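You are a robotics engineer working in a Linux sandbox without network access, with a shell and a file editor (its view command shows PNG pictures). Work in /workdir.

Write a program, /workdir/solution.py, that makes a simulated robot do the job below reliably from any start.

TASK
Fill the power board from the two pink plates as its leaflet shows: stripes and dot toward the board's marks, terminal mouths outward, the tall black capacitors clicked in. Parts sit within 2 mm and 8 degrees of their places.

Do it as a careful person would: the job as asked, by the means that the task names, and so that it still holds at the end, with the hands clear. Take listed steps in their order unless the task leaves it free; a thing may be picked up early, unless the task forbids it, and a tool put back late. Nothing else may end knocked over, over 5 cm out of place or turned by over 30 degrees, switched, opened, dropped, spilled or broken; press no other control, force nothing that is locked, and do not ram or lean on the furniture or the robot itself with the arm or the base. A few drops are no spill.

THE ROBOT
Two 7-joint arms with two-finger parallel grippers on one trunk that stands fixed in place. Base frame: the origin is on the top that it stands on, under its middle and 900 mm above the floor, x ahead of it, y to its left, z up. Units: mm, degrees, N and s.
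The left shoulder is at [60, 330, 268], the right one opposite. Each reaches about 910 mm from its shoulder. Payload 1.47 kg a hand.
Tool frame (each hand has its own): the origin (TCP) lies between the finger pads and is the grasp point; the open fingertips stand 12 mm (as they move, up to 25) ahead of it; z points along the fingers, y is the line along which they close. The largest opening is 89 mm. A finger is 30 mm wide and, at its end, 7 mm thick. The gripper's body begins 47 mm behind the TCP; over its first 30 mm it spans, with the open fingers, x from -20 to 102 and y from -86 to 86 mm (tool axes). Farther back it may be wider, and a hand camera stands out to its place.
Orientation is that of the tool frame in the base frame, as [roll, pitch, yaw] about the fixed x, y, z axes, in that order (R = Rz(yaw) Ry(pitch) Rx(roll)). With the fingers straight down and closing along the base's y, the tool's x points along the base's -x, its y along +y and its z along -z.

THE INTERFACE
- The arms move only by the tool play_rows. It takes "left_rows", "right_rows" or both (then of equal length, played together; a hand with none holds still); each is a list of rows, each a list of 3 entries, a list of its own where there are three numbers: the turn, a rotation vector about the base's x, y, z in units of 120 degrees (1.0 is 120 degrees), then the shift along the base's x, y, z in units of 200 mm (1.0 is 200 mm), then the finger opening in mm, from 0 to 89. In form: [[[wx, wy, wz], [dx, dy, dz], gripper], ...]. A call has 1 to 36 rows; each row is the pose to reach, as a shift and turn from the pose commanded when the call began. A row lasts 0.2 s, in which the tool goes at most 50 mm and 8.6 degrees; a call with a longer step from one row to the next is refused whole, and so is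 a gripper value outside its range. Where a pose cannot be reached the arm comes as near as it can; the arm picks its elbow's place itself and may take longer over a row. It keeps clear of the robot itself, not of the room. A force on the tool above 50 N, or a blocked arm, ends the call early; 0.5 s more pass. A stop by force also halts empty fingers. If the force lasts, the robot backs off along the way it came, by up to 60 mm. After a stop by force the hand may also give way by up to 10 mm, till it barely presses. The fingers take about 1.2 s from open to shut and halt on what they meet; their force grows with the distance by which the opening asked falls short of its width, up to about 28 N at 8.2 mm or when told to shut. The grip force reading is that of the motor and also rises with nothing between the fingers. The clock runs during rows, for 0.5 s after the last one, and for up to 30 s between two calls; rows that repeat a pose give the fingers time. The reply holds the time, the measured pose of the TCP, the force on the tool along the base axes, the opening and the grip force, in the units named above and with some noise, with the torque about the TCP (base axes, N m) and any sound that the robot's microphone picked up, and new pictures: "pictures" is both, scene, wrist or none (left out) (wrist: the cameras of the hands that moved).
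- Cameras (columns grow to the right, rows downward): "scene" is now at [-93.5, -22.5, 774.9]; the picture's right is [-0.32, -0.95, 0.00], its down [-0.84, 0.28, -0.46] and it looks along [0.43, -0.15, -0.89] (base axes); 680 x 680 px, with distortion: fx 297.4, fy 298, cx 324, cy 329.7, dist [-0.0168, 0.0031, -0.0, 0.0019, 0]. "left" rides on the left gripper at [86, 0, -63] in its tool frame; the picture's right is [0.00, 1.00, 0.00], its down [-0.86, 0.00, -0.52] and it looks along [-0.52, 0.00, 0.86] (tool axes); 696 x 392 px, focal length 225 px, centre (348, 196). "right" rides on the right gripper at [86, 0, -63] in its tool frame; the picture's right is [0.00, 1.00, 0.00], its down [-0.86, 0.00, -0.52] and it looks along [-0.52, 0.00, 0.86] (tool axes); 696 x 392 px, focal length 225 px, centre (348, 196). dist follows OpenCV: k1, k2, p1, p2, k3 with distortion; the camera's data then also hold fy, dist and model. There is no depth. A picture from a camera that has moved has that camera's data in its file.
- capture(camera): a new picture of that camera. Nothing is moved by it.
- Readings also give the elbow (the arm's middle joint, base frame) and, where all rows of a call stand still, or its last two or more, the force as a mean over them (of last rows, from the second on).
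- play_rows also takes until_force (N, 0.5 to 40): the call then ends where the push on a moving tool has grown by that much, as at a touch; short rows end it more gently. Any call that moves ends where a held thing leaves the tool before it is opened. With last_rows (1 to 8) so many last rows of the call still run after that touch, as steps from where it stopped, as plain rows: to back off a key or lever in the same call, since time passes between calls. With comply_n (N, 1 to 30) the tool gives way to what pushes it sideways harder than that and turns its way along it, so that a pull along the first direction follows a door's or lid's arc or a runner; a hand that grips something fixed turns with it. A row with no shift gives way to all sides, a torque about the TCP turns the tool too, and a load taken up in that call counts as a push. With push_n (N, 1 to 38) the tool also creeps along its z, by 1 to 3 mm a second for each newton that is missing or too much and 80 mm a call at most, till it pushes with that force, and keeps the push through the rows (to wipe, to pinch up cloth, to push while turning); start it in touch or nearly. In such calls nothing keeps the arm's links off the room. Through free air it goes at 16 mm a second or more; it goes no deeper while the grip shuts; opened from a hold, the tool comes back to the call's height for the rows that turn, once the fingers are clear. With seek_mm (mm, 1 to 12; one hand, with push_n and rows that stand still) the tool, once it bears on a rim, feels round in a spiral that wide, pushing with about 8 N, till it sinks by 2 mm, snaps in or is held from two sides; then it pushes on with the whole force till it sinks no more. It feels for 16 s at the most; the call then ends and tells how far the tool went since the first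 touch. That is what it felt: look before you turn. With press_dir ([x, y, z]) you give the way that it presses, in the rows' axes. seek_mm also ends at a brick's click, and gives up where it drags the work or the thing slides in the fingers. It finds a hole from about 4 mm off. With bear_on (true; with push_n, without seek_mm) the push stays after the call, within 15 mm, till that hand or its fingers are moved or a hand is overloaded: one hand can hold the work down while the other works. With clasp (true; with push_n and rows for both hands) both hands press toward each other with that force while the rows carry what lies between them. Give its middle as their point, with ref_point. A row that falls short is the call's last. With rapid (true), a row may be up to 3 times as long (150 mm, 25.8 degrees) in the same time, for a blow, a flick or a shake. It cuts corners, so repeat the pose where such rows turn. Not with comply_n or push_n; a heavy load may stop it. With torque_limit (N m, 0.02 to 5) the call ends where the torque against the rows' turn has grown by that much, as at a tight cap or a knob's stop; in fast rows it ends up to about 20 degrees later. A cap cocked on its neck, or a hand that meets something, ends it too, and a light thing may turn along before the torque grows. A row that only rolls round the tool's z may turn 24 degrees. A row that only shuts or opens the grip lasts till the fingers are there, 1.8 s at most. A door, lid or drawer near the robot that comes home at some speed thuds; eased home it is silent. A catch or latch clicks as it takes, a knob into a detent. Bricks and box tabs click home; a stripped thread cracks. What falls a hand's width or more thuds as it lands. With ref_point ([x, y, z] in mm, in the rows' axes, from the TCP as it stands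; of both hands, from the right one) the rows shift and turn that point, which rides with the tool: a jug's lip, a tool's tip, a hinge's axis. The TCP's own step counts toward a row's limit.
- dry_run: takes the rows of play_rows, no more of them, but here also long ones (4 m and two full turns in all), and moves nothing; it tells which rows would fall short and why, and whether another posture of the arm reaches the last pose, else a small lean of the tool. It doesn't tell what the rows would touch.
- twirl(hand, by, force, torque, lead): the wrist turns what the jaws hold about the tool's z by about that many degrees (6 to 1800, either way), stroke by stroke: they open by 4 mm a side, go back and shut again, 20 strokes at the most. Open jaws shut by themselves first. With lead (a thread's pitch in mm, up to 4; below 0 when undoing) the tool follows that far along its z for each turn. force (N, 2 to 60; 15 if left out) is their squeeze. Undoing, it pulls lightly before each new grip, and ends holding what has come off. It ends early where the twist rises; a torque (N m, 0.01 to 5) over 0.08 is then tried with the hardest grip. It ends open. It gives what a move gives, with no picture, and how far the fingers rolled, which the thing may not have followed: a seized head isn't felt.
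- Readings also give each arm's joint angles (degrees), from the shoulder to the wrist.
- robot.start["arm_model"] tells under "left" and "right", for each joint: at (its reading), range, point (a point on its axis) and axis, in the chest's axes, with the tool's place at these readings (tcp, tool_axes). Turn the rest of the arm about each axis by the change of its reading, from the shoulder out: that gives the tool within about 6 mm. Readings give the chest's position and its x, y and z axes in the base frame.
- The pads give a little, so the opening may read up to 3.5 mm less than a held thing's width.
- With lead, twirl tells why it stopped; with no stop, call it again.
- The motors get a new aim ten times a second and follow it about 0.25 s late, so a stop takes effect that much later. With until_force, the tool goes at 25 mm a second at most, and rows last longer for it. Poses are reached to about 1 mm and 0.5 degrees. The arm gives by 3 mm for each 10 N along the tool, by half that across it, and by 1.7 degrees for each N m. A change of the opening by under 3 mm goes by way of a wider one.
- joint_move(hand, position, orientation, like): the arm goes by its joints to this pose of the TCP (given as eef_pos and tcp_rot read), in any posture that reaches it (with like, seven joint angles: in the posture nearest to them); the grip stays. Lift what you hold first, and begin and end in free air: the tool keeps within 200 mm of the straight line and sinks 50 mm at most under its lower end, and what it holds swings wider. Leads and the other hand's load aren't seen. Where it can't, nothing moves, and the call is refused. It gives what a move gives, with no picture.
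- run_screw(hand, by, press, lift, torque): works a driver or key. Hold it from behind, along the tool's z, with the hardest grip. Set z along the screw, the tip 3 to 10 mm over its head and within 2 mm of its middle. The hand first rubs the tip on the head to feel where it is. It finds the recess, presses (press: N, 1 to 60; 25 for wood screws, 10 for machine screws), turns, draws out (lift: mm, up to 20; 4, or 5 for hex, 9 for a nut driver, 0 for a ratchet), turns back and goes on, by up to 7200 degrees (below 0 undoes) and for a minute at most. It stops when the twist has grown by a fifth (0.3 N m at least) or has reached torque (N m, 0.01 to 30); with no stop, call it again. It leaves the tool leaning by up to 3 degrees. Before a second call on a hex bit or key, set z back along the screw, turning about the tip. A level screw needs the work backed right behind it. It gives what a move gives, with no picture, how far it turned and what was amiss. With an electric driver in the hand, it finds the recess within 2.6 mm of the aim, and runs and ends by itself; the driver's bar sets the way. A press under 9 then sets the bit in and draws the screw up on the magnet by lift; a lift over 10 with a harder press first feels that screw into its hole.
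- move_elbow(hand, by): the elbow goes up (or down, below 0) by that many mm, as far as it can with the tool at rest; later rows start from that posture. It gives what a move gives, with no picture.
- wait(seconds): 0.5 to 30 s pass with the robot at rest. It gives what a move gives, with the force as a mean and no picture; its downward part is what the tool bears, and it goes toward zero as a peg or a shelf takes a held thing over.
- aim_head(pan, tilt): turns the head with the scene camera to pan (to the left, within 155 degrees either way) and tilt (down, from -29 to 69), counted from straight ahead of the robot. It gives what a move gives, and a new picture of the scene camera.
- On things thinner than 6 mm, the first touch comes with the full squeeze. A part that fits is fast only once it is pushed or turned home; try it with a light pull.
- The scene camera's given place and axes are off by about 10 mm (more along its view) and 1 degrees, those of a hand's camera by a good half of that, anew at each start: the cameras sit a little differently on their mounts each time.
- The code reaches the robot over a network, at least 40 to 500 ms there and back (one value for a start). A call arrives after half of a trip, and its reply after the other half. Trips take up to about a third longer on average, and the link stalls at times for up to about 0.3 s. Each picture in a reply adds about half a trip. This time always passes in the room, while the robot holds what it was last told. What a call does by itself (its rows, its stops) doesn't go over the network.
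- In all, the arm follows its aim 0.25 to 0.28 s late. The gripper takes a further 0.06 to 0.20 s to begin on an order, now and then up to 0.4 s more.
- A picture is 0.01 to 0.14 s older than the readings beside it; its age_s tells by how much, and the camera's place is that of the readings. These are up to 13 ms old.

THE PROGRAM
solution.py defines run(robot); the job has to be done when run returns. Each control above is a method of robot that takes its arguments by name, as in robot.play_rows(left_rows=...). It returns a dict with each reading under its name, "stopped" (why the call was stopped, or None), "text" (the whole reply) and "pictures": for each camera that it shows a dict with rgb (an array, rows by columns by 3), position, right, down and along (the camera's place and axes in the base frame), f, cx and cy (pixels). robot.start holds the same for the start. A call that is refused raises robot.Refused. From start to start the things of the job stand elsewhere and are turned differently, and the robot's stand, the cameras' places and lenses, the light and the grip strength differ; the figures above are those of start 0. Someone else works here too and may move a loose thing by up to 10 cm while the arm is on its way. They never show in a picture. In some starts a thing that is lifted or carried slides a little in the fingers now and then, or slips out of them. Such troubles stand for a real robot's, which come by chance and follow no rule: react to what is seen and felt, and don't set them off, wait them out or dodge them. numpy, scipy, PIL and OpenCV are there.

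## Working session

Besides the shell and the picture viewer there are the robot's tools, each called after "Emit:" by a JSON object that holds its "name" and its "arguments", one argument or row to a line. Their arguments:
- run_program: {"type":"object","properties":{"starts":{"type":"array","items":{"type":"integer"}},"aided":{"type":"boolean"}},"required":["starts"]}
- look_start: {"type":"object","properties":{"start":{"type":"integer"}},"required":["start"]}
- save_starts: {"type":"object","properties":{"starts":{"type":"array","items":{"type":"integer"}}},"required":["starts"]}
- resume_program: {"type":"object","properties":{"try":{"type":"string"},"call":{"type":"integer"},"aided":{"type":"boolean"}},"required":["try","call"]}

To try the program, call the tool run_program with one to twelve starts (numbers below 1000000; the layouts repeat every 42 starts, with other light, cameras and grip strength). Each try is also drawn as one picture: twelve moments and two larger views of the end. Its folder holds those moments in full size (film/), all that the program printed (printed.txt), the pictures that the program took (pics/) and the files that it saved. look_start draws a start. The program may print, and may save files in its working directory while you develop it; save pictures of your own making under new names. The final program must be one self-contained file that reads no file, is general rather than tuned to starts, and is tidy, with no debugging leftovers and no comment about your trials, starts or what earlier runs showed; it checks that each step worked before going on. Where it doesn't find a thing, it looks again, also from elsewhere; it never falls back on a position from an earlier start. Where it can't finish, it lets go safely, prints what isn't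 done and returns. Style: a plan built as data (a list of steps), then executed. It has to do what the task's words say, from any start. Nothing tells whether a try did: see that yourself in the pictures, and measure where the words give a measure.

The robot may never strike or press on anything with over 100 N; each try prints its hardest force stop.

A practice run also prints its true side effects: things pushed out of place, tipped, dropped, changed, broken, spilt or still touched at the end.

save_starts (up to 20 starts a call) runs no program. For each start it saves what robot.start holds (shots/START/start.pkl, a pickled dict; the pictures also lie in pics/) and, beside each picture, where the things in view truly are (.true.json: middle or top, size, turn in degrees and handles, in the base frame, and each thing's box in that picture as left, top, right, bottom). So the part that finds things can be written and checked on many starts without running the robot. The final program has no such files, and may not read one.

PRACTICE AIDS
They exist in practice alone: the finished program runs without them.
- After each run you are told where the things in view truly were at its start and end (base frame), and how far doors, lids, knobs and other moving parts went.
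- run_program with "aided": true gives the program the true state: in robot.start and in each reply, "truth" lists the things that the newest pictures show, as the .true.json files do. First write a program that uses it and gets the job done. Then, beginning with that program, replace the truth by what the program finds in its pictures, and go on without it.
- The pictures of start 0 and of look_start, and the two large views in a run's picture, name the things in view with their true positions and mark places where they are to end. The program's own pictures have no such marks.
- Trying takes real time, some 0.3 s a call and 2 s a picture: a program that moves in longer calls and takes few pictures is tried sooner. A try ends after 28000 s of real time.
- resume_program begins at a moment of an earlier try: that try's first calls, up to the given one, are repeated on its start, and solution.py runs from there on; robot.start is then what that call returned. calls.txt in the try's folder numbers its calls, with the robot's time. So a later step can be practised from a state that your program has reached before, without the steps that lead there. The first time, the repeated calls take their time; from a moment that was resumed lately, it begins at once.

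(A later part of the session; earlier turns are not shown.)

```bash
cd /workdir; cat src/a_head.py src/b_kin.py
```

```text
"""Fill the power board from the two pink plates in the order of its leaflet.

Lengths are in mm, angles in degrees, forces in N. A pose is a pair (position, rotation matrix).
"""
from collections import Counter
from contextlib import contextmanager, suppress
from copy import copy
from dataclasses import dataclass, field, replace
from functools import cached_property, lru_cache
from heapq import heappop, heappush
from itertools import chain, islice, product

import cv2
import numpy as np
from scipy.ndimage import distance_transform_edt
from scipy.optimize import least_squares
from scipy.spatial.transform import Rotation

X, Y, Z = np.eye(3)
BASE = np.zeros(3), np.eye(3)


class Trouble(Exception):
    """A step did not work."""


class NoWay(Trouble):
    """An arm cannot get where it should, and has not tried."""


# ---------------------------------------------------------------- geometry

def rot_z(angle):
    c, s = np.cos(np.radians(angle)), np.sin(np.radians(angle))
    return np.array([[c, -s, 0], [s, c, 0], [0, 0, 1]])


def rot_y(angle):
    c, s = np.cos(np.radians(angle)), np.sin(np.radians(angle))
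    return np.array([[c, 0, s], [0, 1, 0], [-s, 0, c]])


def rot_vec(vector):
    return cv2.Rodrigues(np.radians(np.asarray(vector, float)))[0]


def turn_between(first, second):
    """The rotation vector that takes the first orientation to the second."""
    return Rotation.from_matrix(second @ first.T).as_rotvec(degrees=True)


def angle_between(first, second):
    return length(turn_between(first, second))


def wrap(angle):
    return (np.asarray(angle) + 180) % 360 - 180


def yaw_of(rotation):
    return np.degrees(np.arctan2(rotation[1, 0], rotation[0, 0]))


def compose(outer, inner):
    return outer[0] + outer[1] @ inner[0], outer[1] @ inner[1]


def invert(pose):
    return -pose[1].T @ pose[0], pose[1].T


def shifted(pose, shift):
    return pose[0] + shift, pose[1]


def turned(pose, angle):
    return pose[0], pose[1] @ rot_z(angle)


def to_world(pose, points):
    return np.asarray(points) @ pose[1].T + pose[0]


def to_local(pose, points):
    return (np.asarray(points) - pose[0]) @ pose[1]


def flat_pose(x, y, z, yaw):
    return np.array([x, y, z], float), rot_z(yaw)


def pointing_down(heading, lean=0.0):
    """Tool orientation whose camera looks toward `heading`; lean > 0 lowers the camera's side."""
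    return rot_z(heading) @ rot_y(-lean) @ np.diag([-1.0, 1.0, -1.0])


def length(vector):
    return float(np.linalg.norm(vector))


# ---------------------------------------------------------------- the arms' kinematics

SHOULDER = {"left": np.array([60.0, 330.0, 268.0]), "right": np.array([60.0, -330.0, 268.0])}
JOINT_SIGN = {"left": np.array([-1, 1, -1, 1, -1, 1, -1]), "right": np.ones(7)}
JOINT_LOW = np.array([-175, -116, -175, -3, -175, -95, -175.0])
JOINT_HIGH = np.array([175, 118, 175, 181, 175, 178, 175.0])
UPPER_ARM = np.array([52.5, 0, 293])
FOREARM = np.array([-77.5, 0, 342.5])
WRIST_TO_TCP = np.array([-76, 0, 246.7])
# The right arm works close to its own base, which it reaches only with the wrist turned over.
WRIST_ROLL = {"left": 0.0, "right": -158.0}
# While one arm works, the other waits in this posture.
PARKED = {"left": np.array([-33, -37, -2, 141, 0, 76, 56.0]), "right": np.array([-66, 8, 0, 112, -160, -66, 0.0])}


def arm_frames(hand, joints):
    """Poses of the shoulder, upper arm, forearm, wrist and tool."""
    q = np.asarray(joints) * JOINT_SIGN[hand]
    shoulder = SHOULDER[hand], rot_z(q[0])
    upper = SHOULDER[hand], shoulder[1] @ rot_y(q[1]) @ rot_z(q[2])
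    fore = to_world(upper, UPPER_ARM), upper[1] @ rot_y(q[3])
    wrist = to_world(fore, FOREARM), fore[1] @ rot_z(q[4]) @ rot_y(q[5])
    return shoulder, upper, fore, wrist, (to_world(wrist, WRIST_TO_TCP), wrist[1] @ rot_z(q[6] + 180))


def tool_pose(hand, joints):
    return arm_frames(hand, joints)[-1]


def turns_about(axis, angles):
    return Rotation.from_rotvec(np.outer(angles, axis), degrees=True).as_matrix()


def solve_joints(hand, pose, last_joints):
    """Rows of all joint angles within the ranges that reach the pose with the last joint at one of the given angles."""
    sign, q7 = JOINT_SIGN[hand], np.repeat(last_joints, 4)
    branch, side = np.resize([1, 1, -1, -1], len(q7)), np.resize([1, -1], len(q7))
    wrist = pose[1] @ turns_about(Z, -180 - q7 * sign[6])
    reach = (pose[0] - SHOULDER[hand]) @ wrist - WRIST_TO_TCP
    upper, fore = length(UPPER_ARM), length(FOREARM)
    bend = (np.sum(reach ** 2, axis=1) - upper ** 2 - fore ** 2) / (2 * upper * fore)
    q4 = np.degrees(np.arccos(bend.clip(-1, 1)) + np.arctan2(*UPPER_ARM[::2]) - np.arctan2(*FOREARM[::2]))
    span = turns_about(Y, -q4) @ UPPER_ARM + FOREARM
    ratio = span[:, 2] / np.hypot(reach[:, 0], reach[:, 2])
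    q6 = np.degrees(branch * np.arccos(ratio.clip(-1, 1)) - np.arctan2(reach[:, 0], reach[:, 2]))
    bent = np.einsum("nij,nj->ni", turns_about(Y, q6), reach)
    q5 = np.degrees(np.arctan2(span[:, 1], span[:, 0]) - np.arctan2(bent[:, 1], bent[:, 0]))
    arm = wrist @ turns_about(Y, -q6) @ turns_about(Z, -q5) @ turns_about(Y, -q4)
    q1, q2, q3 = np.degrees([np.arctan2(side * arm[:, 1, 2], side * arm[:, 0, 2]), side * np.arccos(arm[:, 2, 2].clip(-1, 1)),
                             np.arctan2(side * arm[:, 2, 1], -side * arm[:, 2, 0])])
    joints = wrap(np.c_[q1, q2, q3, q4, q5, q6, q7] * sign)
    joints[:, 3], joints[:, 6] = q4, q7
    return joints[(abs(bend) < 1) & (abs(ratio) < 1) & np.all((joints > JOINT_LOW + 2) & (joints < JOINT_HIGH - 2), axis=1)]


def strain(hand, joints):
    """How awkward a posture is: wrist rolled from how the arm likes it, elbow swung out, joints near their ends."""
    near_limit = np.maximum(0, 18 - np.minimum(joints - JOINT_LOW, JOINT_HIGH - joints))
    return abs(joints[..., 4] - WRIST_ROLL[hand]) / 15 + (joints[..., 2] / 70) ** 2 + near_limit.sum(axis=-1) / 3


def postures(hand, pose, near=None):
    """Distinct postures for a tool pose, first those that are handy and close to the posture `near`."""
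    found = solve_joints(hand, pose, np.arange(-164, 165, 4.0))
    found = found[(abs(found[:, 2]) < 110) & (abs(found[:, 0]) < 150) & (abs(found[:, 4] - WRIST_ROLL[hand]) < 110)]
    found = found[np.argsort(strain(hand, found) + (0 if near is None else abs(found - near)[:, :6].max(axis=1) / 50))]
    while len(found):
        yield found[0]
        found = found[abs(found - found[0]).max(axis=1) > 12]


def follow(hand, joints, pose):
    """The posture that a short straight move from `joints` to the pose ends in, or None."""
    twist = turn_between(tool_pose(hand, joints)[1], pose[1]) @ pose[1][:, 2]
    near = solve_joints(hand, pose, joints[6] + twist * JOINT_SIGN[hand][6] + np.arange(-24, 25, 3))
    best = min(near, key=lambda q: length(q - joints), default=None)
    return best if best is not None and np.abs(best - joints).max() < 60 else None


# ---------------------------------------------------------------- keeping clear of things

def box_points(x, y, z, spacing=14.0):
    """Points on the faces of a box given by three (low, high) ranges."""
    axes = [np.linspace(*ends, int(np.ceil((ends[1] - ends[0]) / spacing)) + 1) for ends in (x, y, z)]
    points = np.array(list(product(*axes)))
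    ends = np.array([x, y, z])
    return points[np.any((points == ends[:, 0]) | (points == ends[:, 1]), axis=1)]


def fingertip_reach(opening):
    """How far the fingertips stand ahead of the TCP."""
    return float(np.interp(opening, [0, 15, 30, 45, 60, 75, 89], [24.8, 25.4, 25, 23.7, 21, 17, 12]))


def finger_boxes(opening):
    """Ranges in the tool frame that the two fingers fill, from their tips back."""
    tip, gap = fingertip_reach(opening), opening / 2
    pieces = ((0, 7, 9, 0), (0, 14, 42, 9), (0, 28, 58, 42), (0, 51, 85, 58))
    return [((-15.5, 15.5), tuple(sorted((side * (gap + inner), side * (gap + outer)))), (tip - back, tip - front))
            for inner, outer, back, front in pieces for side in (1, -1)]


HAND_BODY = np.vstack([box_points((-22, 22), (-50, 50), (-80, -47)),
                       box_points((-37, 37), (-50, 50), (-160, -110)),
                       box_points((-59, -30), (-18, 18), (-127, -82)),
                       box_points((72, 100), (-18, 18), (-100, -55)),
                       box_points((100, 112), (-18, 18), (-100, -70))])


@lru_cache(maxsize=None)
def finger_points(opening):
    return np.vstack([box_points(*ranges, spacing=6.0 if k < 4 else 14.0)
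                      for k, ranges in enumerate(finger_boxes(opening))])


def box_distance(points, ranges):
    x, y, z = (np.abs(points[..., axis] - (low + high) / 2) - (high - low) / 2 for axis, (low, high) in enumerate(ranges))
    outside = np.sqrt(np.maximum(x, 0) ** 2 + np.maximum(y, 0) ** 2 + np.maximum(z, 0) ** 2)
    return outside + np.minimum(np.maximum(np.maximum(x, y), z), 0)


def rod_distance(points, first, second, radius):
    axis = np.subtract(second, first)
    share = np.clip((points - first) @ axis / (axis @ axis), 0, 1)
    return np.linalg.norm(points - first - share[:, None] * axis, axis=-1) - radius


@dataclass
class Block:
    """A box, or the cylinder within it."""
    pose: tuple
    ranges: tuple
    round: bool = False

    def distance(self, points):
        local = to_local(self.pose, points)
        if self.round:
            local = np.stack([np.hypot(local[..., 0], local[..., 1]), 0 * local[..., 1], local[..., 2]], axis=-1)
        return box_distance(local, self.ranges)


def gap(blocks, points):
    """The least distance from any of the blocks, for each set of points; more than 10 mm counts as 10."""
    low, high = (np.array([end(points[..., axis]) for axis in range(3)]) for end in (np.min, np.max))
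    middle, reach = (low + high) / 2, length(high - low) / 2 + 10
    gaps = [block.distance(points).min(axis=-1) for block in blocks if block.distance(middle) < reach]
    return np.min(gaps + [np.full(points.shape[:-2], 10.0)], axis=0)


def distance_from(blocks, points):
    return np.min([block.distance(points) for block in blocks], axis=0)


def hand_points(opening, load=None):
    return np.vstack([HAND_BODY, finger_points(round(opening))] + ([] if load is None else [load]))


def link_spheres(hand, joints):
    """Middles and radii of spheres round the wrist, and last four round the forearm."""
    fore, wrist = arm_frames(hand, joints)[2:4]
    middles = np.vstack([to_world(wrist, [(0, -15, 0), (0, 35, 0), (0, -35, 0), (-76, 0, 0), (-76, 0, 60)]),
                         to_world(fore, [(0, 0, 0), (-77.5, 0, 90), (-77.5, 0, 180), (-77.5, 0, 260)])])
    return middles, np.array([52, 45, 45, 45, 40, 70, 52, 50, 50])


def body_rods(hand, joints):
    """Ends and radii of rods round an arm's column, shoulder and upper arm."""
    shoulder, upper = arm_frames(hand, joints)[:2]
    return [(shoulder[0] * (1, 1, 0), shoulder[0], 68), (shoulder[0], to_world(shoulder, Y * 70 * JOINT_SIGN[hand][0]), 68),
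            (shoulder[0], to_world(upper, Z * 250), 66)]


OTHER_ARM = {"left": body_rods("right", PARKED["right"]), "right": body_rods("left", PARKED["left"])}


def arm_clearance(hand, joints, opening, load, furniture):
    """The least distance of the hand, its load and the forearm from furniture and from the robot's own body."""
    middles, radii = link_spheres(hand, joints)
    points = np.vstack([to_world(tool_pose(hand, joints), hand_points(opening, load)), middles])
    radii = np.r_[np.zeros(len(points) - len(radii)), radii]
    near = np.min([distance_from(furniture, points)] + [rod_distance(points, *rod) - 6 for rod in OTHER_ARM[hand]], axis=0)
    near[:-4] = np.min([near[:-4]] + [rod_distance(points[:-4], *rod) for rod in body_rods(hand, joints)], axis=0)
    return (near - radii).min()


def link_gap(hand, joints, blocks):
    middles, radii = link_spheres(hand, joints)
    return (distance_from(blocks, middles) - radii).min()


TALLEST_THING = 60.0
BENCH_TOP = [Block(BASE, ((-300, 1000), (-1000, 1000), (-50, TALLEST_THING)))]
LEEWAY = 7.0


@dataclass
class Course:
    """An arm's moves by its joints, with the fingers' opening and its load's points, past furniture and over blocks."""
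    hand: str
    opening: float
    load: np.ndarray
    furniture: list
    blocks: list

    def leeway(self, joints):
        points = to_world(tool_pose(self.hand, joints), hand_points(self.opening, self.load))
        low = points[points[:, 2] < max(TALLEST_THING + 30, points[:, 2].min() + 1)]
        return min(gap(self.blocks, low), link_gap(self.hand, joints, self.blocks),
                   arm_clearance(self.hand, joints, self.opening, self.load, self.furniture) - 5)

    def is_free(self, start, goal):
        """Whether a direct move comes hardly nearer to anything than its ends are."""
        first, last = (self.leeway(joints) - 2.5 for joints in (start, goal))
        stretch = length(tool_pose(self.hand, goal)[0] - tool_pose(self.hand, start)[0])
        shares = np.linspace(0, 1, int(max(np.abs(goal - start).max() / 6, stretch / 14)) + 3)[1:-1]
        return all(self.leeway(start + share * (goal - start)) >= min(LEEWAY, first + 40 * share, last + 40 * (1 - share))
                   for share in sorted(shares, key=lambda share: abs(share - 0.5)))

    def by_ways(self, start, goal):
        """Postures near the direct way, higher or nearer to the bench's open middle, each with a cost."""
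        heights = [tool_pose(self.hand, joints)[0][2] for joints in (start, goal)]
        for share in np.linspace(0, 1, 5):
            joints = start + share * (goal - start)
            place, rotation = tool_pose(self.hand, joints)
            place[2] = np.interp(share, (0, 1), heights)
            outward = (place - SHOULDER[self.hand]) * (1, 1, 0)
            outward *= 300 / length(outward) - 1
            ahead = X * (290 - place[0])
            for shift, rise in product((0 * Z, ahead / 2, ahead, outward / 3, outward), (3, 15, 40, 100, 190)):
                via = follow(self.hand, joints, (place + shift + Z * rise, rotation))
                if via is not None and self.leeway(via) > LEEWAY:
                    yield via, 20 + (rise + length(shift) / 3) * (0.3 if self.load is None else 1)

    def route(self, start, goal):
        """Postures to pass on a short, low and free way from one posture to another, or None."""
        if self.is_free(start, goal):
            return [goal]
        nodes, tolls = zip((start, 0), (goal, 0), *self.by_ways(start, goal))
        queue, reached = [(0.0, 0.0, [0])], set()
        while queue and len(reached) < 40:
            _, cost, path = heappop(queue)
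            last = path[-1]
            if last in reached or (last and not self.is_free(nodes[path[-2]], nodes[last])):
                continue
            if last == 1:
                return [nodes[index] for index in path[1:]]
            reached.add(last)
            for index in set(range(len(nodes))) - reached if len(path) < 5 else ():
                more = cost + tolls[index] + length(nodes[index] - nodes[last]) / 2
                heappush(queue, (more + 0.6 * length(goal - nodes[index]), more, path + [index]))
        return None


def split_leg(hand, start, goal):
    """Cut a move by the joints into pieces in which the tool stays near a straight line."""
    places = np.array([tool_pose(hand, start + share * (goal - start))[0] for share in np.linspace(0, 1, 7)])
    stray = rod_distance(places, places[0], places[-1] + 1e-3, 0).max()
    sink = min(places[0, 2], places[-1, 2]) - places[:, 2].min()
    if stray < 90 and sink < 20 and np.abs(goal - start)[:6].max() < 120:
        return [goal]
    middle = (start + goal) / 2
    return split_leg(hand, start, middle) + split_leg(hand, middle, goal)
```

```bash
cd /workdir; cat src/g_arm.py src/h_hold.py
```

```text
# ---------------------------------------------------------------- moving an arm

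WIDE_OPEN = 88.0
PINS_FREE = 11.0


def lift_offset(rotation, height, slant):
    """Straight up till the pins are free, and from there on either so or, with `slant`, back along the fingers."""
    return Z * height + slant * max(0, height - PINS_FREE) * rotation[:, 2] / min(rotation[2, 2], -0.6) * (1, 1, 0)


class Arm:
    """One arm: its latest readings, the pose last commanded, and its camera."""

    def __init__(self, robot, hand, furniture):
        self.robot, self.hand, self.furniture, self.camera = robot, hand, furniture, Camera()
        self.read(robot.start)
        self.aim, self.grip = self.pose, WIDE_OPEN
        self.load, self.sounds = None, []

    def call(self, control, **arguments):
        try:
            reply = getattr(self.robot, control)(**arguments)
        except self.robot.Refused as refusal:
            raise NoWay(f"the {self.hand} arm refused ({refusal})") from refusal
        self.sounds += (reply.get("heard") or "").replace(",", " ").split()
        return reply

    def read(self, reply):
        def value(name):
            return np.array(reply[f"{self.hand}_{name}"], float)

        self.reply = reply
        self.pose = value("eef_pos"), Rotation.from_euler("xyz", value("tcp_rot"), degrees=True).as_matrix()
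        self.joints, self.opening = value("joint angles"), float(value("grip_width"))
        self.force = value("wrist_force")

    def rows_to(self, pose, grip, step):
        shift, turn = pose[0] - self.aim[0], turn_between(self.aim[1], pose[1])
        count = int(np.clip(np.ceil(max(length(shift) / step, length(turn) / 6)), 1, 30))
        return [[(turn * k / count / 120).tolist(), (shift * k / count / 200).tolist(), float(grip)]
                for k in range(1, count + 1)]

    def move(self, pose=None, grip=None, step=20.0, rest=0, **options):
        """Go straight to the pose, `step` mm a row, and rest there for some rows; gives why it stopped, or None."""
        pose, self.grip = self.aim if pose is None else pose, self.grip if grip is None else grip
        rows = self.rows_to(pose, self.grip, step)
        self.read(self.call("play_rows", **{f"{self.hand}_rows": rows + rows[-1:] * rest}, **options))
        stopped, way = self.reply["stopped"], pose[0] - self.aim[0]
        if stopped and "row's line" in stopped and length(way) > 0.01:
            self.aim = self.aim[0] + way * ((self.pose[0] - self.aim[0]) @ way) / (way @ way), pose[1]
        elif stopped or "measured one" in self.reply["text"]:
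            self.aim = self.pose
        else:
            self.aim = pose
        return stopped

    def glide(self, pose, **options):
        """A straight move through free air that has to arrive."""
        stopped = self.move(pose, **options)
        if stopped or length(self.pose[0] - pose[0]) > 6:
            raise Trouble(f"the {self.hand} arm did not arrive ({stopped or 'it fell short'})")

    def swing(self, pose, joints):
        angles = Rotation.from_matrix(pose[1]).as_euler("xyz", degrees=True)
        self.read(self.call("joint_move", hand=self.hand, position=pose[0].tolist(), orientation=angles.tolist(),
                            like=joints.tolist()))
        self.aim = self.pose if self.reply["stopped"] else pose
        return self.reply["stopped"]

    def relax(self):
        """Make the pose that the tool has the commanded one."""
        try:
            self.swing(self.pose, self.joints)
        except NoWay:
            self.aim = self.pose

    def rise(self, level=TALLEST_THING + 10):
        """Back away till hand and load are over that level: upward, and along the fingers if furniture is in the way."""
        self.relax()
        start, points = self.aim, to_world(self.aim, hand_points(self.opening, self.load))
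        height = level - points[:, 2].min()
        if height > 0:
            ends = [lift_offset(start[1], height, slant) for slant in (False, True)]
            self.move(shifted(start, Z * min(height, PINS_FREE)), step=4)
            end = max(ends, key=lambda shift: gap(self.furniture, points + shift))
            self.move(shifted(start, end), step=12)

    def course(self, blocks):
        return Course(self.hand, self.opening, self.load, self.furniture, blocks)

    def pass_between(self, start, goal):
        """A move by the joints; if that is refused it is halved, and a short piece is made as a straight move."""
        pose = tool_pose(self.hand, goal)
        try:
            if self.swing(pose, goal):
                raise Trouble(f"the {self.hand} arm was stopped on its way ({self.reply['stopped']})")
        except NoWay:
            if np.abs(goal - start).max() < 20:
                self.glide(pose)
            else:
                self.pass_between(start, (start + goal) / 2)
                self.pass_between((start + goal) / 2, goal)

    def travel(self, choices, blocks=BENCH_TOP):
        """Go to one of the postures by the joints, on a way that is clear of the furniture and the blocks."""
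        stops = next(filter(None, (self.course(blocks).route(self.joints, goal) for goal in islice(choices, 4))), None)
        if stops is None:
            raise NoWay(f"the {self.hand} arm has no free way")
        for stop in stops:
            for joints in split_leg(self.hand, self.joints, stop):
                self.pass_between(self.joints, joints)

    def go_to(self, pose):
        course = self.course(BENCH_TOP)
        self.travel(joints for joints in postures(self.hand, pose, self.joints) if course.leeway(joints) > 2)

    def look(self):
        picture = self.call("capture", camera=self.hand)["pictures"][self.hand]
        return View(picture, self.pose, self.opening, self.camera)

    def look_at(self, target, distance, heading, lean):
        """Take a picture with the target in the middle of it."""
        rotation = pointing_down(heading, lean)
        self.go_to((target - rotation @ (CAMERA_MOUNT[0] + CAMERA_MOUNT[1][:, 2] * distance), rotation))
        return self.look()


# ---------------------------------------------------------------- choosing how to hold a part

HOVER = 60.0
FINGER_PLAYS = (4.0, 2.0)


def block_of(part):
    return Block(part.pose, part.kind.ranges - [(0, 0), (0, 0), (PIN_LENGTH, 0)], part.kind.round)


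@dataclass
class Room:
    """What a hand has to mind: furniture, surfaces, things on them, and (hand, tool pose) pairs that failed."""
    furniture: list
    floors: list
    things: list
    barred: list


@dataclass
class Hold:
    """A way to hold a part: the tool's pose in the part's frame, and the fingers' width on it and when open."""
    tool: tuple
    width: float
    opening: float
    cost: float
    rough: bool = False     # not on two flat faces


@dataclass
class Lump:
    """All that matters of a thing for choosing a hold."""
    hull: np.ndarray
    spans: dict
    round: bool = False


@dataclass
class Way:
    """A free way down to a tool pose, along the fingers or not, the arm's posture where it begins, and its cost."""
    slant: bool
    joints: np.ndarray
    cost: float


@dataclass
class Move:
    """A hand that takes a part from one pose to another with one hold."""
    hand: str
    hold: Hold
    start: tuple
    target: tuple
    cost: float


def tilt_cost(rotation, up):
    """How far the tool is from pointing down; the hand can lean farther with its camera on the high side."""
    x, y, z = up @ rotation
    lean, tilt = np.degrees([np.arctan2(-x, -z), np.arcsin(np.clip(y, -1, 1))])
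    return abs(lean) / 20 + abs(tilt) / 10 if -67 < lean < 47 and abs(tilt) < 32 else np.inf


def tool_turns(kind, ups):
    """The tool's orientations in the part's frame that suit it with either direction on top, the best first."""
    spans = list(kind.spans.items())
    for up in ups:
        if kind.round and abs(up[2]) < 0.7:
            spans = [(np.degrees(np.arctan2(up[1], up[0])) + 90 + roll, kind.spans[0]) for roll in (0, 15, -15, 30, -30)]
            break
    turns = []
    for (rank, (closing, span)), side, lean in product(enumerate(spans), (90, -90), range(-180, 180, 5)):
        rotation = pointing_down(closing + side, lean)
        turns.append((rank / (2 if kind.round else 1) + sum(tilt_cost(rotation, up) for up in ups), span, rotation))
    return sorted((turn for turn in turns if turn[0] < np.inf), key=lambda turn: turn[0])


@lru_cache(maxsize=None)
def fingertip_points(width, opening):
    points = np.vstack([finger_points(round(width)), finger_points(round(opening))])
    return points[points[:, 2] > fingertip_reach(width) - 30]


def holds_with(span, rotation, ends, room):
    """Holds with the tool turned so, that leave the fingers room at both ends: the best, and one to either side."""
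    across = np.cross(Z, rotation[:, 1])
    face = np.array([a * across + z * Z for a, z in product(np.linspace(-span.half, span.half, 9),
                                                            np.linspace(span.low, span.high, 13))]) @ rotation
    middle = face.mean(axis=0)
    xs, zs = (axis.ravel() for axis in np.meshgrid(np.arange(-21, 22, 3), np.arange(-15, 24)))
    tips = middle + np.c_[xs, 0 * xs, zs]
    behind = tips[:, None] - face
    share = np.mean((np.abs(behind[..., 0]) < 14.5) & (behind[..., 2] > 0.4) & (behind[..., 2] < 40), axis=1)
    costs = 6 * (share.max() - share) + np.abs(xs) / 7 + zs / 50
    places = (tips - Z * fingertip_reach(span.width)) @ rotation.T
    for play in FINGER_PLAYS:
        opening, free = span.width + 2 * play, np.where(share > 0.17, 10.0, 0.0)
        for thinning, end in product((9, 1), ends):
            usable = free > 1.1
            if usable.any():
                points = places[usable, None] + fingertip_points(span.width, opening)[::thinning] @ rotation.T
                free[usable] = np.minimum(free[usable], gap(room.floors + room.things, to_world(end, points)))
                if span.wider:
                    free[usable] *= box_distance(points, span.wider).min(axis=1) > 0.5
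        total = np.where(free > 1.1, costs + np.maximum(0, 3 - free) / 2 + (FINGER_PLAYS[0] - play), np.inf)
        best = {np.argmin(np.where(side, total, np.inf)) for side in (True, xs > 5, xs < -5)}
        holds = [Hold((places[k], rotation), span.width, opening, total[k]) for k in best if total[k] < np.inf]
        if holds:
            return sorted(holds, key=lambda hold: hold.cost)
    return []


def carrying_height(points, blocks):
    """How far a hand's load has to rise to be free of the blocks round it, and no farther."""
    around = np.vstack([points + shift for shift in np.c_[disc(28, sides=8), np.zeros(8)]])
    return next((height for height in range(24, int(HOVER), 3) if gap(blocks, around + Z * height) > 9), HOVER)


def ways_to(hand, tool, opening, load, room, near=None, arriving=True, height=HOVER, strict=True):
    """Free ways down to a tool pose from that height over it; a move that is under way is not held to the full margins."""
    if strict and any(hand == other and length(tool[0] - pose[0]) < 10 and angle_between(tool[1], pose[1]) < 12
                      for other, pose in room.barred):
        return
    near_things, near_furniture = (0.7, 5) if strict else (-1.5, 2)
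    points, cargo = to_world(tool, hand_points(opening)), to_world(tool, load)

    def is_clear(joints):
        return arm_clearance(hand, joints, opening, load, room.furniture) > near_furniture

    for slant in (False, True) if tool[1][2, 2] > -0.995 else (False,):
        hover = lift_offset(tool[1], height, slant)
        offsets = np.array([0 * Z, Z * PINS_FREE / 2, *np.linspace(Z * PINS_FREE, hover, 6)])[:, None]
        if gap(room.furniture, np.vstack([points, points + hover])) < near_furniture:
            continue
        space = gap(room.floors + room.things, points + offsets).min()
        if arriving or slant:
            space = min(space, gap(room.things, cargo + offsets[0 if arriving else 3:]).min())
        for upper in postures(hand, shifted(tool, hover), near) if space > near_things else ():
            lower = follow(hand, upper, tool) if is_clear(upper) else None
            if lower is not None and is_clear(lower) and link_gap(hand, lower, room.floors + room.things) > near_furniture:
                yield Way(slant, upper, strain(hand, upper) / 2 + (0 if near is None else abs(upper - near).max() / 150))


def best_move(kind, starts, targets, room, hands, limit=np.inf):
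    """The best way to take a part from one of `starts` to one of `targets` that costs less than `limit`, or None.

    Either list holds poses that are alike for the fingers, with the same side on top.
    """
    def best_way(hand, hold, poses, near, arriving):
        load = to_local(hold.tool, kind.hull)
        ways = ((pose, way) for pose in poses
                for way in islice(ways_to(hand, compose(pose, hold.tool), hold.opening, load, room, near, arriving), 1))
        return min(islice(ways, 4), key=lambda pair: pair[1].cost, default=(None, None))

    best, ends = None, (starts[0], targets[0])
    for turn_cost, span, rotation in tool_turns(kind, [end[1][2] for end in ends]):
        if turn_cost > limit:
            break
        for hold, (order, hand) in product(holds_with(span, rotation, ends, room), enumerate(hands)):
            least = turn_cost + hold.cost + 4 * order
            if least > limit or (len(starts) > len(targets) and not best_way(hand, hold, targets, None, True)[1]):
                continue
            start, first = best_way(hand, hold, starts, None, False)
            target, last = best_way(hand, hold, targets, first.joints, True) if first else (None, None)
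            if last:
                cost = least + first.cost + last.cost
                if best is None or cost < best.cost:
                    best, limit = Move(hand, hold, start, target, cost), min(limit, cost - 2, least + 2)
    return best
```

```bash
cd /workdir; cat src/i_bench.py src/i_stock.py
```

```text
# ---------------------------------------------------------------- knowing where things are

PLATE_HEIGHT = 12.0
TABLE = Block(BASE, ((-300, 1000), (-1000, 1000), (-50, 0)))
MAST = [Block(BASE, ((-70, 102), (-30, 30), (60, 112))), Block(BASE, ((-50, 75), (-60, 60), (0, 60))),
        Block(flat_pose(10, 0, 0, 0), ((-38, 38), (-38, 38), (0, 900)), round=True)]
UNSEEN = Block(BASE, ((385, 900), (-900, 900), (0, 240)))
# From the table's corner: the shelf's side wall and board, what lies on it and under it, the rack, and spare parts.
SHELF = (((498, 900), (527, 548), (0, 227)), ((499, 900), (548, 1500), (136, 157)),
         ((570, 900), (548, 1500), (157, 200)), ((565, 900), (548, 1500), (0, 45)), ((660, 900), (-300, 1500), (0, 900)))
SPARES = ((355, 415), (875, 1500), (0, 50))
LEAFLET = ((0, 100), (-260, 250), (0, 310))
# The pallet in the board's frame: its slab, and the rails and clamps on it.
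PALLET = ((-129, 129), (-98, 98), (-BOARD_HEIGHT, 0))
PALLET_RIMS = ([((u - 5, u + 5), (-98, 98), (-BOARD_HEIGHT, 6)) for u in (-124, 124)]
               + [((u - 7, u + 7), (v - 5, v + 5), (0, 7)) for u, v in product((-114, 114), (-46, 31))])
# Viewpoints: where to aim from the thing's middle, the distance, the heading and the lean.
BENCH_VIEWS = (((290, -130), 340, 0, -28), ((270, -200), 340, 90, -28), ((290, -60), 340, 0, -28),
               ((270, -300), 340, 0, -28), ((270, -130), 340, -90, -28))
CORNER_VIEWS = (((140, -150), 340, 0, -28), ((150, -130), 350, 10, -25), ((130, -170), 330, -10, -28))
BOARD_VIEWS = (((0, 0), 220, 0, -20), ((25, 55), 170, 90, -10), ((-25, -55), 165, -100, -5), ((-45, 45), 175, 160, -10),
               ((-30, -40), 150, 0, 0), ((0, 0), 170, 45, 0), ((0, 0), 170, -45, 0), ((0, 0), 200, 130, -15))
PLATE_VIEWS = (((0, 0), 185, 0, -25), ((0, 0), 175, 120, -5), ((0, 0), 175, -120, -5), ((0, 0), 175, 60, -5),
               ((0, 0), 175, -60, -5), ((0, 0), 175, 180, -5))
CLOSE_VIEWS = (((0, 0), 165, 0, -25), ((0, 0), 150, 120, 0), ((0, 0), 150, -120, 0), ((0, 0), 150, 50, 0),
               ((0, 0), 150, -50, 0), ((0, 0), 150, 180, 0), ((0, 0), 160, 0, 15), ((0, 0), 170, 90, -25),
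               ((0, 0), 170, -90, -25), ((0, 0), 210, 25, 20), ((0, 0), 210, -25, 20))
WIDE_VIEWS = {"left": (((290, -130), 340, 0, -28), ((290, 50), 340, 0, -28)),
              "right": (((290, -130), 340, 0, -28), ((290, -330), 340, 0, -28))}
BOARD_DOUBT = np.array([2, 2, 0.3, 0.02, 0.02, 0.7])


def like(pose, earlier):
    """A rectangle's pose, turned by half a turn if that brings it nearer to the earlier one."""
    return turned(pose, 180 * (angle_between(pose[1], earlier[1]) > 90))


class Bench:
    """The work place: the arms, the board, the plates with their holes, and the parts."""

    def __init__(self, robot):
        self.furniture, self.table = MAST + [UNSEEN], None
        self.arms = {hand: Arm(robot, hand, self.furniture) for hand in PARKED}
        self.working, self.calibrated = None, set()
        self.board = self.board_patch = None
        self.plate_patches, self.plates, self.holes = {}, {}, {}
        self.parts, self.barred, self.staged = [], [], []
        self.first_views, self.first_poses = {}, []
        self.in_doubt, self.checked, self.mishap, self.searches = False, False, 0 * Z, Counter()

    # ------------------------------------------------------------ the books

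    def others(self, *parts):
        return [other for other in self.parts if other not in parts]

    def forget(self, part):
        self.parts = self.others(part)

    def missing(self):
        known = Counter(part.kind for part in self.parts)
        return [kind for kind in KINDS for _ in kind.places[known[kind]:]]

    def is_set(self, place):
        return any(part.place == place for part in self.parts)

    def seats(self, kind, place):
        return [compose(self.board, flat_pose(*place, 0, turn)) for turn in ((0, 180) if kind.two_way else (0,))]

    def place_of(self, kind, pose):
        """The place on the board on which a part with that pose sits as it should, or None."""
        return next((place for place in kind.places for seat in self.seats(kind, place)
                     if length(pose[0] - seat[0]) < 3.2 and angle_between(pose[1], seat[1]) < 6), None)

    def free_holes(self, kind):
        """The poses in which a part of that kind stands in empty holes: of the plates, and of the board unless it clicks."""
        poses = [hole.pose for hole in chain(*self.holes.values()) if hole.kind is kind]
        poses += [self.seats(kind, place)[0] for place in kind.places if not kind.clicks]
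        return [pose for pose in poses if all(length(part.pose[0] - pose[0]) > 12 for part in self.parts)]

    def is_in_holes(self, pose):
        """Whether a part with that pose stands flat on the board or a plate, its pins sunk."""
        level = self.on_floor(pose[0])[2]
        return level > 0 and abs(pose[0][2] - level) < 2 and pose[1][2, 2] > 0.995

    def floors(self):
        return [TABLE, Block(self.board, PALLET), *self.plates.values()]

    def on_floor(self, points):
        """The points under or over these that lie on the table, the board or a plate."""
        spots = points * (1.0, 1.0, 0.0)
        for floor in self.floors()[1:]:
            spots[..., 2] = np.where(floor.distance(spots + Z * 5) < 0, floor.pose[0][2], spots[..., 2])
        return spots

    def open_spots(self, step):
        """Spots all over the bench, but for the furniture and the spare parts."""
        spots = self.on_floor(grid(250, 460, step).reshape(-1, 3) + (275, -130, 0))
        on_table = to_local(self.table, spots)[:, :2].min(axis=1) > 0
        return spots[on_table & (distance_from(self.furniture + [Block(self.table, SPARES)], spots + Z * 5) > 3)]

    def room(self, *but):
        things = [block_of(part) for part in self.others(*but)] + [Block(self.board, ranges) for ranges in PALLET_RIMS]
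        return Room(self.furniture, self.floors(), things + [Block(self.table, SPARES)], self.barred)

    def skyline(self, *but):
        """What a carried part has to pass over; all of the board counts as high as the tallest thing on it."""
        room = self.room(*but)
        tallest = max([6] + [part.kind.ranges[2, 1] for part in self.others(*but) if part.place])
        return room.floors + room.things + [Block(self.board, ((-110, 110), (-80, 80), (0, tallest)))]

    def hands_for(self, spot):
        return ("left", "right") if spot[1] > self.board[0][1] else ("right", "left")

    def parts_on(self, floor):
        return [part for part in self.parts if floor.distance(part.middle * (1, 1, 0) + Z * 5) < 0]

    def move_board(self, board):
        for part in self.parts_on(Block(self.board, PALLET)) if self.board else ():
            part.pose = compose(board, compose(invert(self.board), part.pose))
        self.board = board

    # ------------------------------------------------------------ the arms

    def clear_start(self):
        """Bring the left hand out from over the shelf, and both hands to the sides."""
        left = self.arms["left"]
        left.glide(shifted(left.aim, Z * max(0, 310 - left.aim[0][2])), step=45)
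        left.glide((np.array([330.0, 0, 330]), left.aim[1]), step=45)
        for hand, arm in self.arms.items():
            arm.travel([PARKED[hand]])
        self.working = self.arms["right"]

    def park(self):
        if self.working:
            self.working.travel([PARKED[self.working.hand]])
            self.working = None

    def back_off(self, trouble):
        """After a trouble: take the working hand up, and unless it only found no way, trust nothing till it is seen again."""
        self.in_doubt = self.in_doubt or not isinstance(trouble, NoWay)
        if self.working:
            self.mishap = self.working.pose[0]
            with suppress(Trouble):
                self.working.rise()

    def use(self, hand):
        """Give the bench to that arm, with its camera calibrated."""
        if self.working is not self.arms[hand]:
            self.park()
            self.working = self.arms[hand]
        if hand not in self.calibrated:
            self.calibrate()
        return self.working

    def views(self, middle, viewpoints):
        """Pictures of a spot from one viewpoint after another, leaving out those that the arm cannot take."""
        arm = self.working or self.use("right")
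        if arm.load is None and arm.grip < WIDE_OPEN:
            arm.move(grip=WIDE_OPEN)
        for aim, distance, heading, lean in viewpoints:
            try:
                yield arm.look_at(middle + np.r_[aim, 0], distance, heading, lean)
            except NoWay:
                continue

    # ------------------------------------------------------------ looking

    def overview(self):
        """Find roughly where the board and the two plates lie."""
        for view in self.views(Z * PLATE_HEIGHT, BENCH_VIEWS):
            boards = patches(view, view.greenish, BOARD_HEIGHT, 9000)
            plates = patches(view, view.pinkish, PLATE_HEIGHT, 9000)
            if boards and len(plates) >= 2:
                self.board_patch = boards[0]
                self.plate_patches = dict(zip(PARKED, sorted(plates[:2], key=lambda patch: -patch[0][1])))
                return view
        raise Trouble("the board and the two pink plates were not all seen")

    def look_round(self):
        """Find the things on the bench, and the furniture: roughly, and exactly once the camera is calibrated."""
        overview, corner = self.overview(), next(self.views(0 * Z, CORNER_VIEWS), None)
        if corner is None:
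            raise Trouble("the table's corner could not be looked at")
        self.place_furniture(overview, corner, 20)
        self.use("right")
        self.place_furniture(overview, corner, 1.5)

    def place_furniture(self, overview, corner, slack):
        self.table = find_table(corner)
        foot, heading = find_leaflet(overview, self.table)
        pieces = [(self.table, ranges) for ranges in SHELF] + [((foot, heading @ rot_y(30)), LEAFLET)]
        self.furniture[:] = MAST + [Block(pose, np.add(ranges, (-slack, slack))) for pose, ranges in pieces]

    def calibrate(self):
        """Learn from the board's pads how the working hand's camera sits, and where the board is."""
        arm = self.working
        for _ in range(3):
            sightings = []
            for view in self.views(self.board_patch[0], BOARD_VIEWS):
                rough = spot_board(view, BOARD_HEIGHT)
                if rough:
                    board = rough
                    sightings.append((view, *find_pads(view, rough)))
                if len(sightings) == 5:
                    break
            if len(sightings) >= 3:
                board, misfit = calibrate(arm.camera, sightings, board)
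                if misfit < 0.4:
                    self.move_board(board)
                    self.calibrated.add(arm.hand)
                    return
            arm.camera.error = np.zeros(7)
            self.overview()
        raise Trouble("the board's pads were not seen well enough")

    def survey(self, side):
        """Find the parts that stand in the plate on that side, and which way round each is."""
        self.use(side)
        viewing = self.views(self.plate_patches[side][0], PLATE_VIEWS)
        views = list(islice(viewing, 3))
        pose, half = plate_outline(views, self.plate_patches[side][0])
        pose = like(pose, self.plates[side].pose) if side in self.plates else pose
        self.plates[side] = Block(pose, ((-half[0], half[0]), (-half[1], half[1]), (-PLATE_HEIGHT, 0)))
        places = to_world(pose, grid(*half - 5, 3).reshape(-1, 3))
        while True:
            parts = find_parts(views, places, self.missing())
            measures = [measure_standing(views, part, [other for other in parts if other is not part]) for part in parts]
            for part, (_, margin) in zip(parts, measures):
                part.sure = margin > 40
            parts = [part for part, (share, _) in zip(parts, measures) if share > 0.5]
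            view = not all(part.sure for part in parts) and next(viewing, None)
            if not view:
                break
            views.append(view)
        self.parts += parts
        self.holes[side] = [Part(part.kind, part.pose) for part in parts]
        self.in_doubt = bool(self.missing())

    def wide_views(self, hand):
        self.use(hand)
        return [(viewpoint, view) for viewpoint in WIDE_VIEWS[hand] for view in self.views(Z * PLATE_HEIGHT, [viewpoint])]

    def remember(self):
        """Keep pictures of the whole bench, to tell later what has come to lie on it."""
        self.first_views = {(hand, viewpoint): view for hand in PARKED for viewpoint, view in self.wide_views(hand)}
        self.first_poses = [floor.pose for floor in self.floors()]

    def follow_board(self, view, near=None):
        """Bring the board's pose up to date from a picture, by its pads or else by the parts set on it."""
        start = near or self.board
        board = track_board(view, start)
        fitted = [part for part in self.parts if part.place]
        if board is None and len(fitted) > 3:
            solids = [solid.placed(compose(invert(self.board), part.pose)) for part in fitted for solid in part.solids]
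            pose, share = fit_part([view], Assembly(solids, flat_pose(*start[0][:2], BOARD_HEIGHT, yaw_of(start[1]))),
                                   BOARD_DOUBT, self.others(*fitted))
            board = flat_pose(*pose[0], yaw_of(pose[1])) if share > 0.55 else None
        if board is not None:
            self.move_board(board)
        return board is not None


# ---------------------------------------------------------------- taking stock

NUDGED = np.array([2, 2, 0.3, 0.5, 0.5, 6])


def find_board(bench, views):
    """Bring the board's pose up to date, however far it has been moved."""
    patch = like(bench.board_patch, bench.board)
    guesses = chain(((view, bench.board) for view in views), ((view, spot_board(view, BOARD_HEIGHT)) for view in views),
                    ((views[0], shifted(patch, shift)) for shift in sorted(grid(8, 8, 4).reshape(-1, 3), key=length)))
    if not views or not any(guess and bench.follow_board(view, guess) for view, guess in guesses):
        raise Trouble("the board was not found again")
    bench.follow_board(views[0])


def is_there(views, part, others):
    """Whether the pictures show the part about where it is thought to be; if so, its pose is brought up to date."""
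    pose, share = fit_part(views, part, NUDGED, others, np.eye(3))
    there = length(pose[0] - part.pose[0]) < 4 and is_shown(views, Part(part.kind, pose), share, others)
    if there:
        part.pose = pose
    return there


def check_parts(bench, views, floor):
    """Strike off the parts on a floor that the pictures do not bear out, and give them."""
    lost = [part for part in bench.parts_on(floor) if not is_there(views, part, bench.others(part))
            or part.place and part.place != bench.place_of(part.kind, part.pose)]
    bench.parts = bench.others(*lost)
    return lost


def check_board(bench):
    views = list(islice(bench.views(bench.board_patch[0], BOARD_VIEWS), 4))
    find_board(bench, views)
    return check_parts(bench, views, Block(bench.board, PALLET))


def check_plate(bench, side):
    """Check the parts in a plate near which something went wrong, and survey it anew if it has been moved."""
    plate, patch = bench.plates[side], bench.plate_patches[side]
    parts, moved = bench.parts_on(plate), length(patch[0] - plate.pose[0]) > 20
    if parts and (moved or plate.distance(bench.mishap * (1, 1, 0)) < 100):
        bench.use(side)
        lost = check_parts(bench, list(islice(bench.views(plate.pose[0], PLATE_VIEWS), 3)), plate)
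        if len(lost) <= len(parts) / 2:
            return lost
    elif not moved:
        return []
    bench.parts = bench.others(*parts)
    bench.survey(side)
    return []


def enter(bench, views, part):
    """Enter a part that has been recognised; only of one that stands is it taken as sure which way round it is."""
    part.sure = part.pose[1][2, 2] > 0.995
    if part.sure:
        origin = bench.on_floor(part.pose[0]) if bench.is_in_holes(part.pose) else part.pose[0]
        part.pose = flat_pose(*origin, yaw_of(part.pose[1]))
        measure_standing(views, part, bench.parts)
        part.place = bench.place_of(part.kind, part.pose)
    bench.parts.append(part)


def examine(bench, kind, spot, expected=()):
    """Look for a part about a spot from close by, and from more sides if that is not clear; gives whether it is there."""
    turn = bench.searches[kind] * 3 % len(CLOSE_VIEWS)
    expected = [*expected, *(hole for hole in bench.free_holes(kind) if length(hole[0] - spot) < 25)]
    for hand in bench.hands_for(spot):
        bench.use(hand)
        viewing = bench.views(spot + Z * 10, CLOSE_VIEWS[turn:] + CLOSE_VIEWS[:turn])
        views = list(islice(viewing, 3))
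        if len(views) > 1:
            break
    part, quality = recognise(views, kind, spot, bench.parts, expected) if views else (None, 0)
    if quality > 0.3 and (quality < 1.15 or not part.sure):
        views += islice(viewing, 3)
        part, quality = recognise(views, kind, bench.on_floor(part.middle), bench.parts, expected)
    found = quality > max(0.6, 0.9 - 0.12 * bench.searches[kind])
    if found:
        enter(bench, views, part)
    return found


def guesses(bench, kind, leads):
    """Spots at which a missing part may be: where one was, where the bench looks other than at first, and elsewhere."""
    def best_in(views):
        found = [guess for view in views for guess in islice(likely_spots(view, kind, bench.open_spots(4)), 3)]
        return [spot for _, spot in sorted(found, key=lambda guess: -guess[0])[:4 + bench.searches[kind]]]

    yield from (bench.on_floor(part.middle) for part in leads if part.kind is kind)
    moves, views = list(zip(bench.floors(), bench.first_poses))[1:], []
    for hand in sorted(PARKED, key=lambda hand: hand != bench.working.hand):
        pairs = [(view, bench.first_views.get((hand, viewpoint), view)) for viewpoint, view in bench.wide_views(hand)]
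        yield from best_in(what_is_new(view, first, moves, bench.parts) for view, first in pairs)
        views += [view for view, _ in pairs]
    yield from best_in(without(view, bench.parts) for view in views)


def search(bench, kind, leads):
    tried = []
    for spot in guesses(bench, kind, leads):
        if all(length(spot - other) > 16 for other in tried):
            tried.append(spot)
            if examine(bench, kind, spot):
                return
    bench.searches[kind] += 1


def take_stock(bench):
    """See anew where the board, the plates and the parts are, and search for those that are not where they were."""
    bench.overview()
    leads = [part for part in bench.parts if not bench.is_in_holes(part.pose)]
    bench.parts = bench.others(*leads)
    leads += check_board(bench)
    for side in sorted(bench.plates, key=lambda side: side != bench.working.hand):
        leads += check_plate(bench, side)
    for kind in bench.missing():
        search(bench, kind, leads)
    bench.in_doubt, bench.checked = False, True
```

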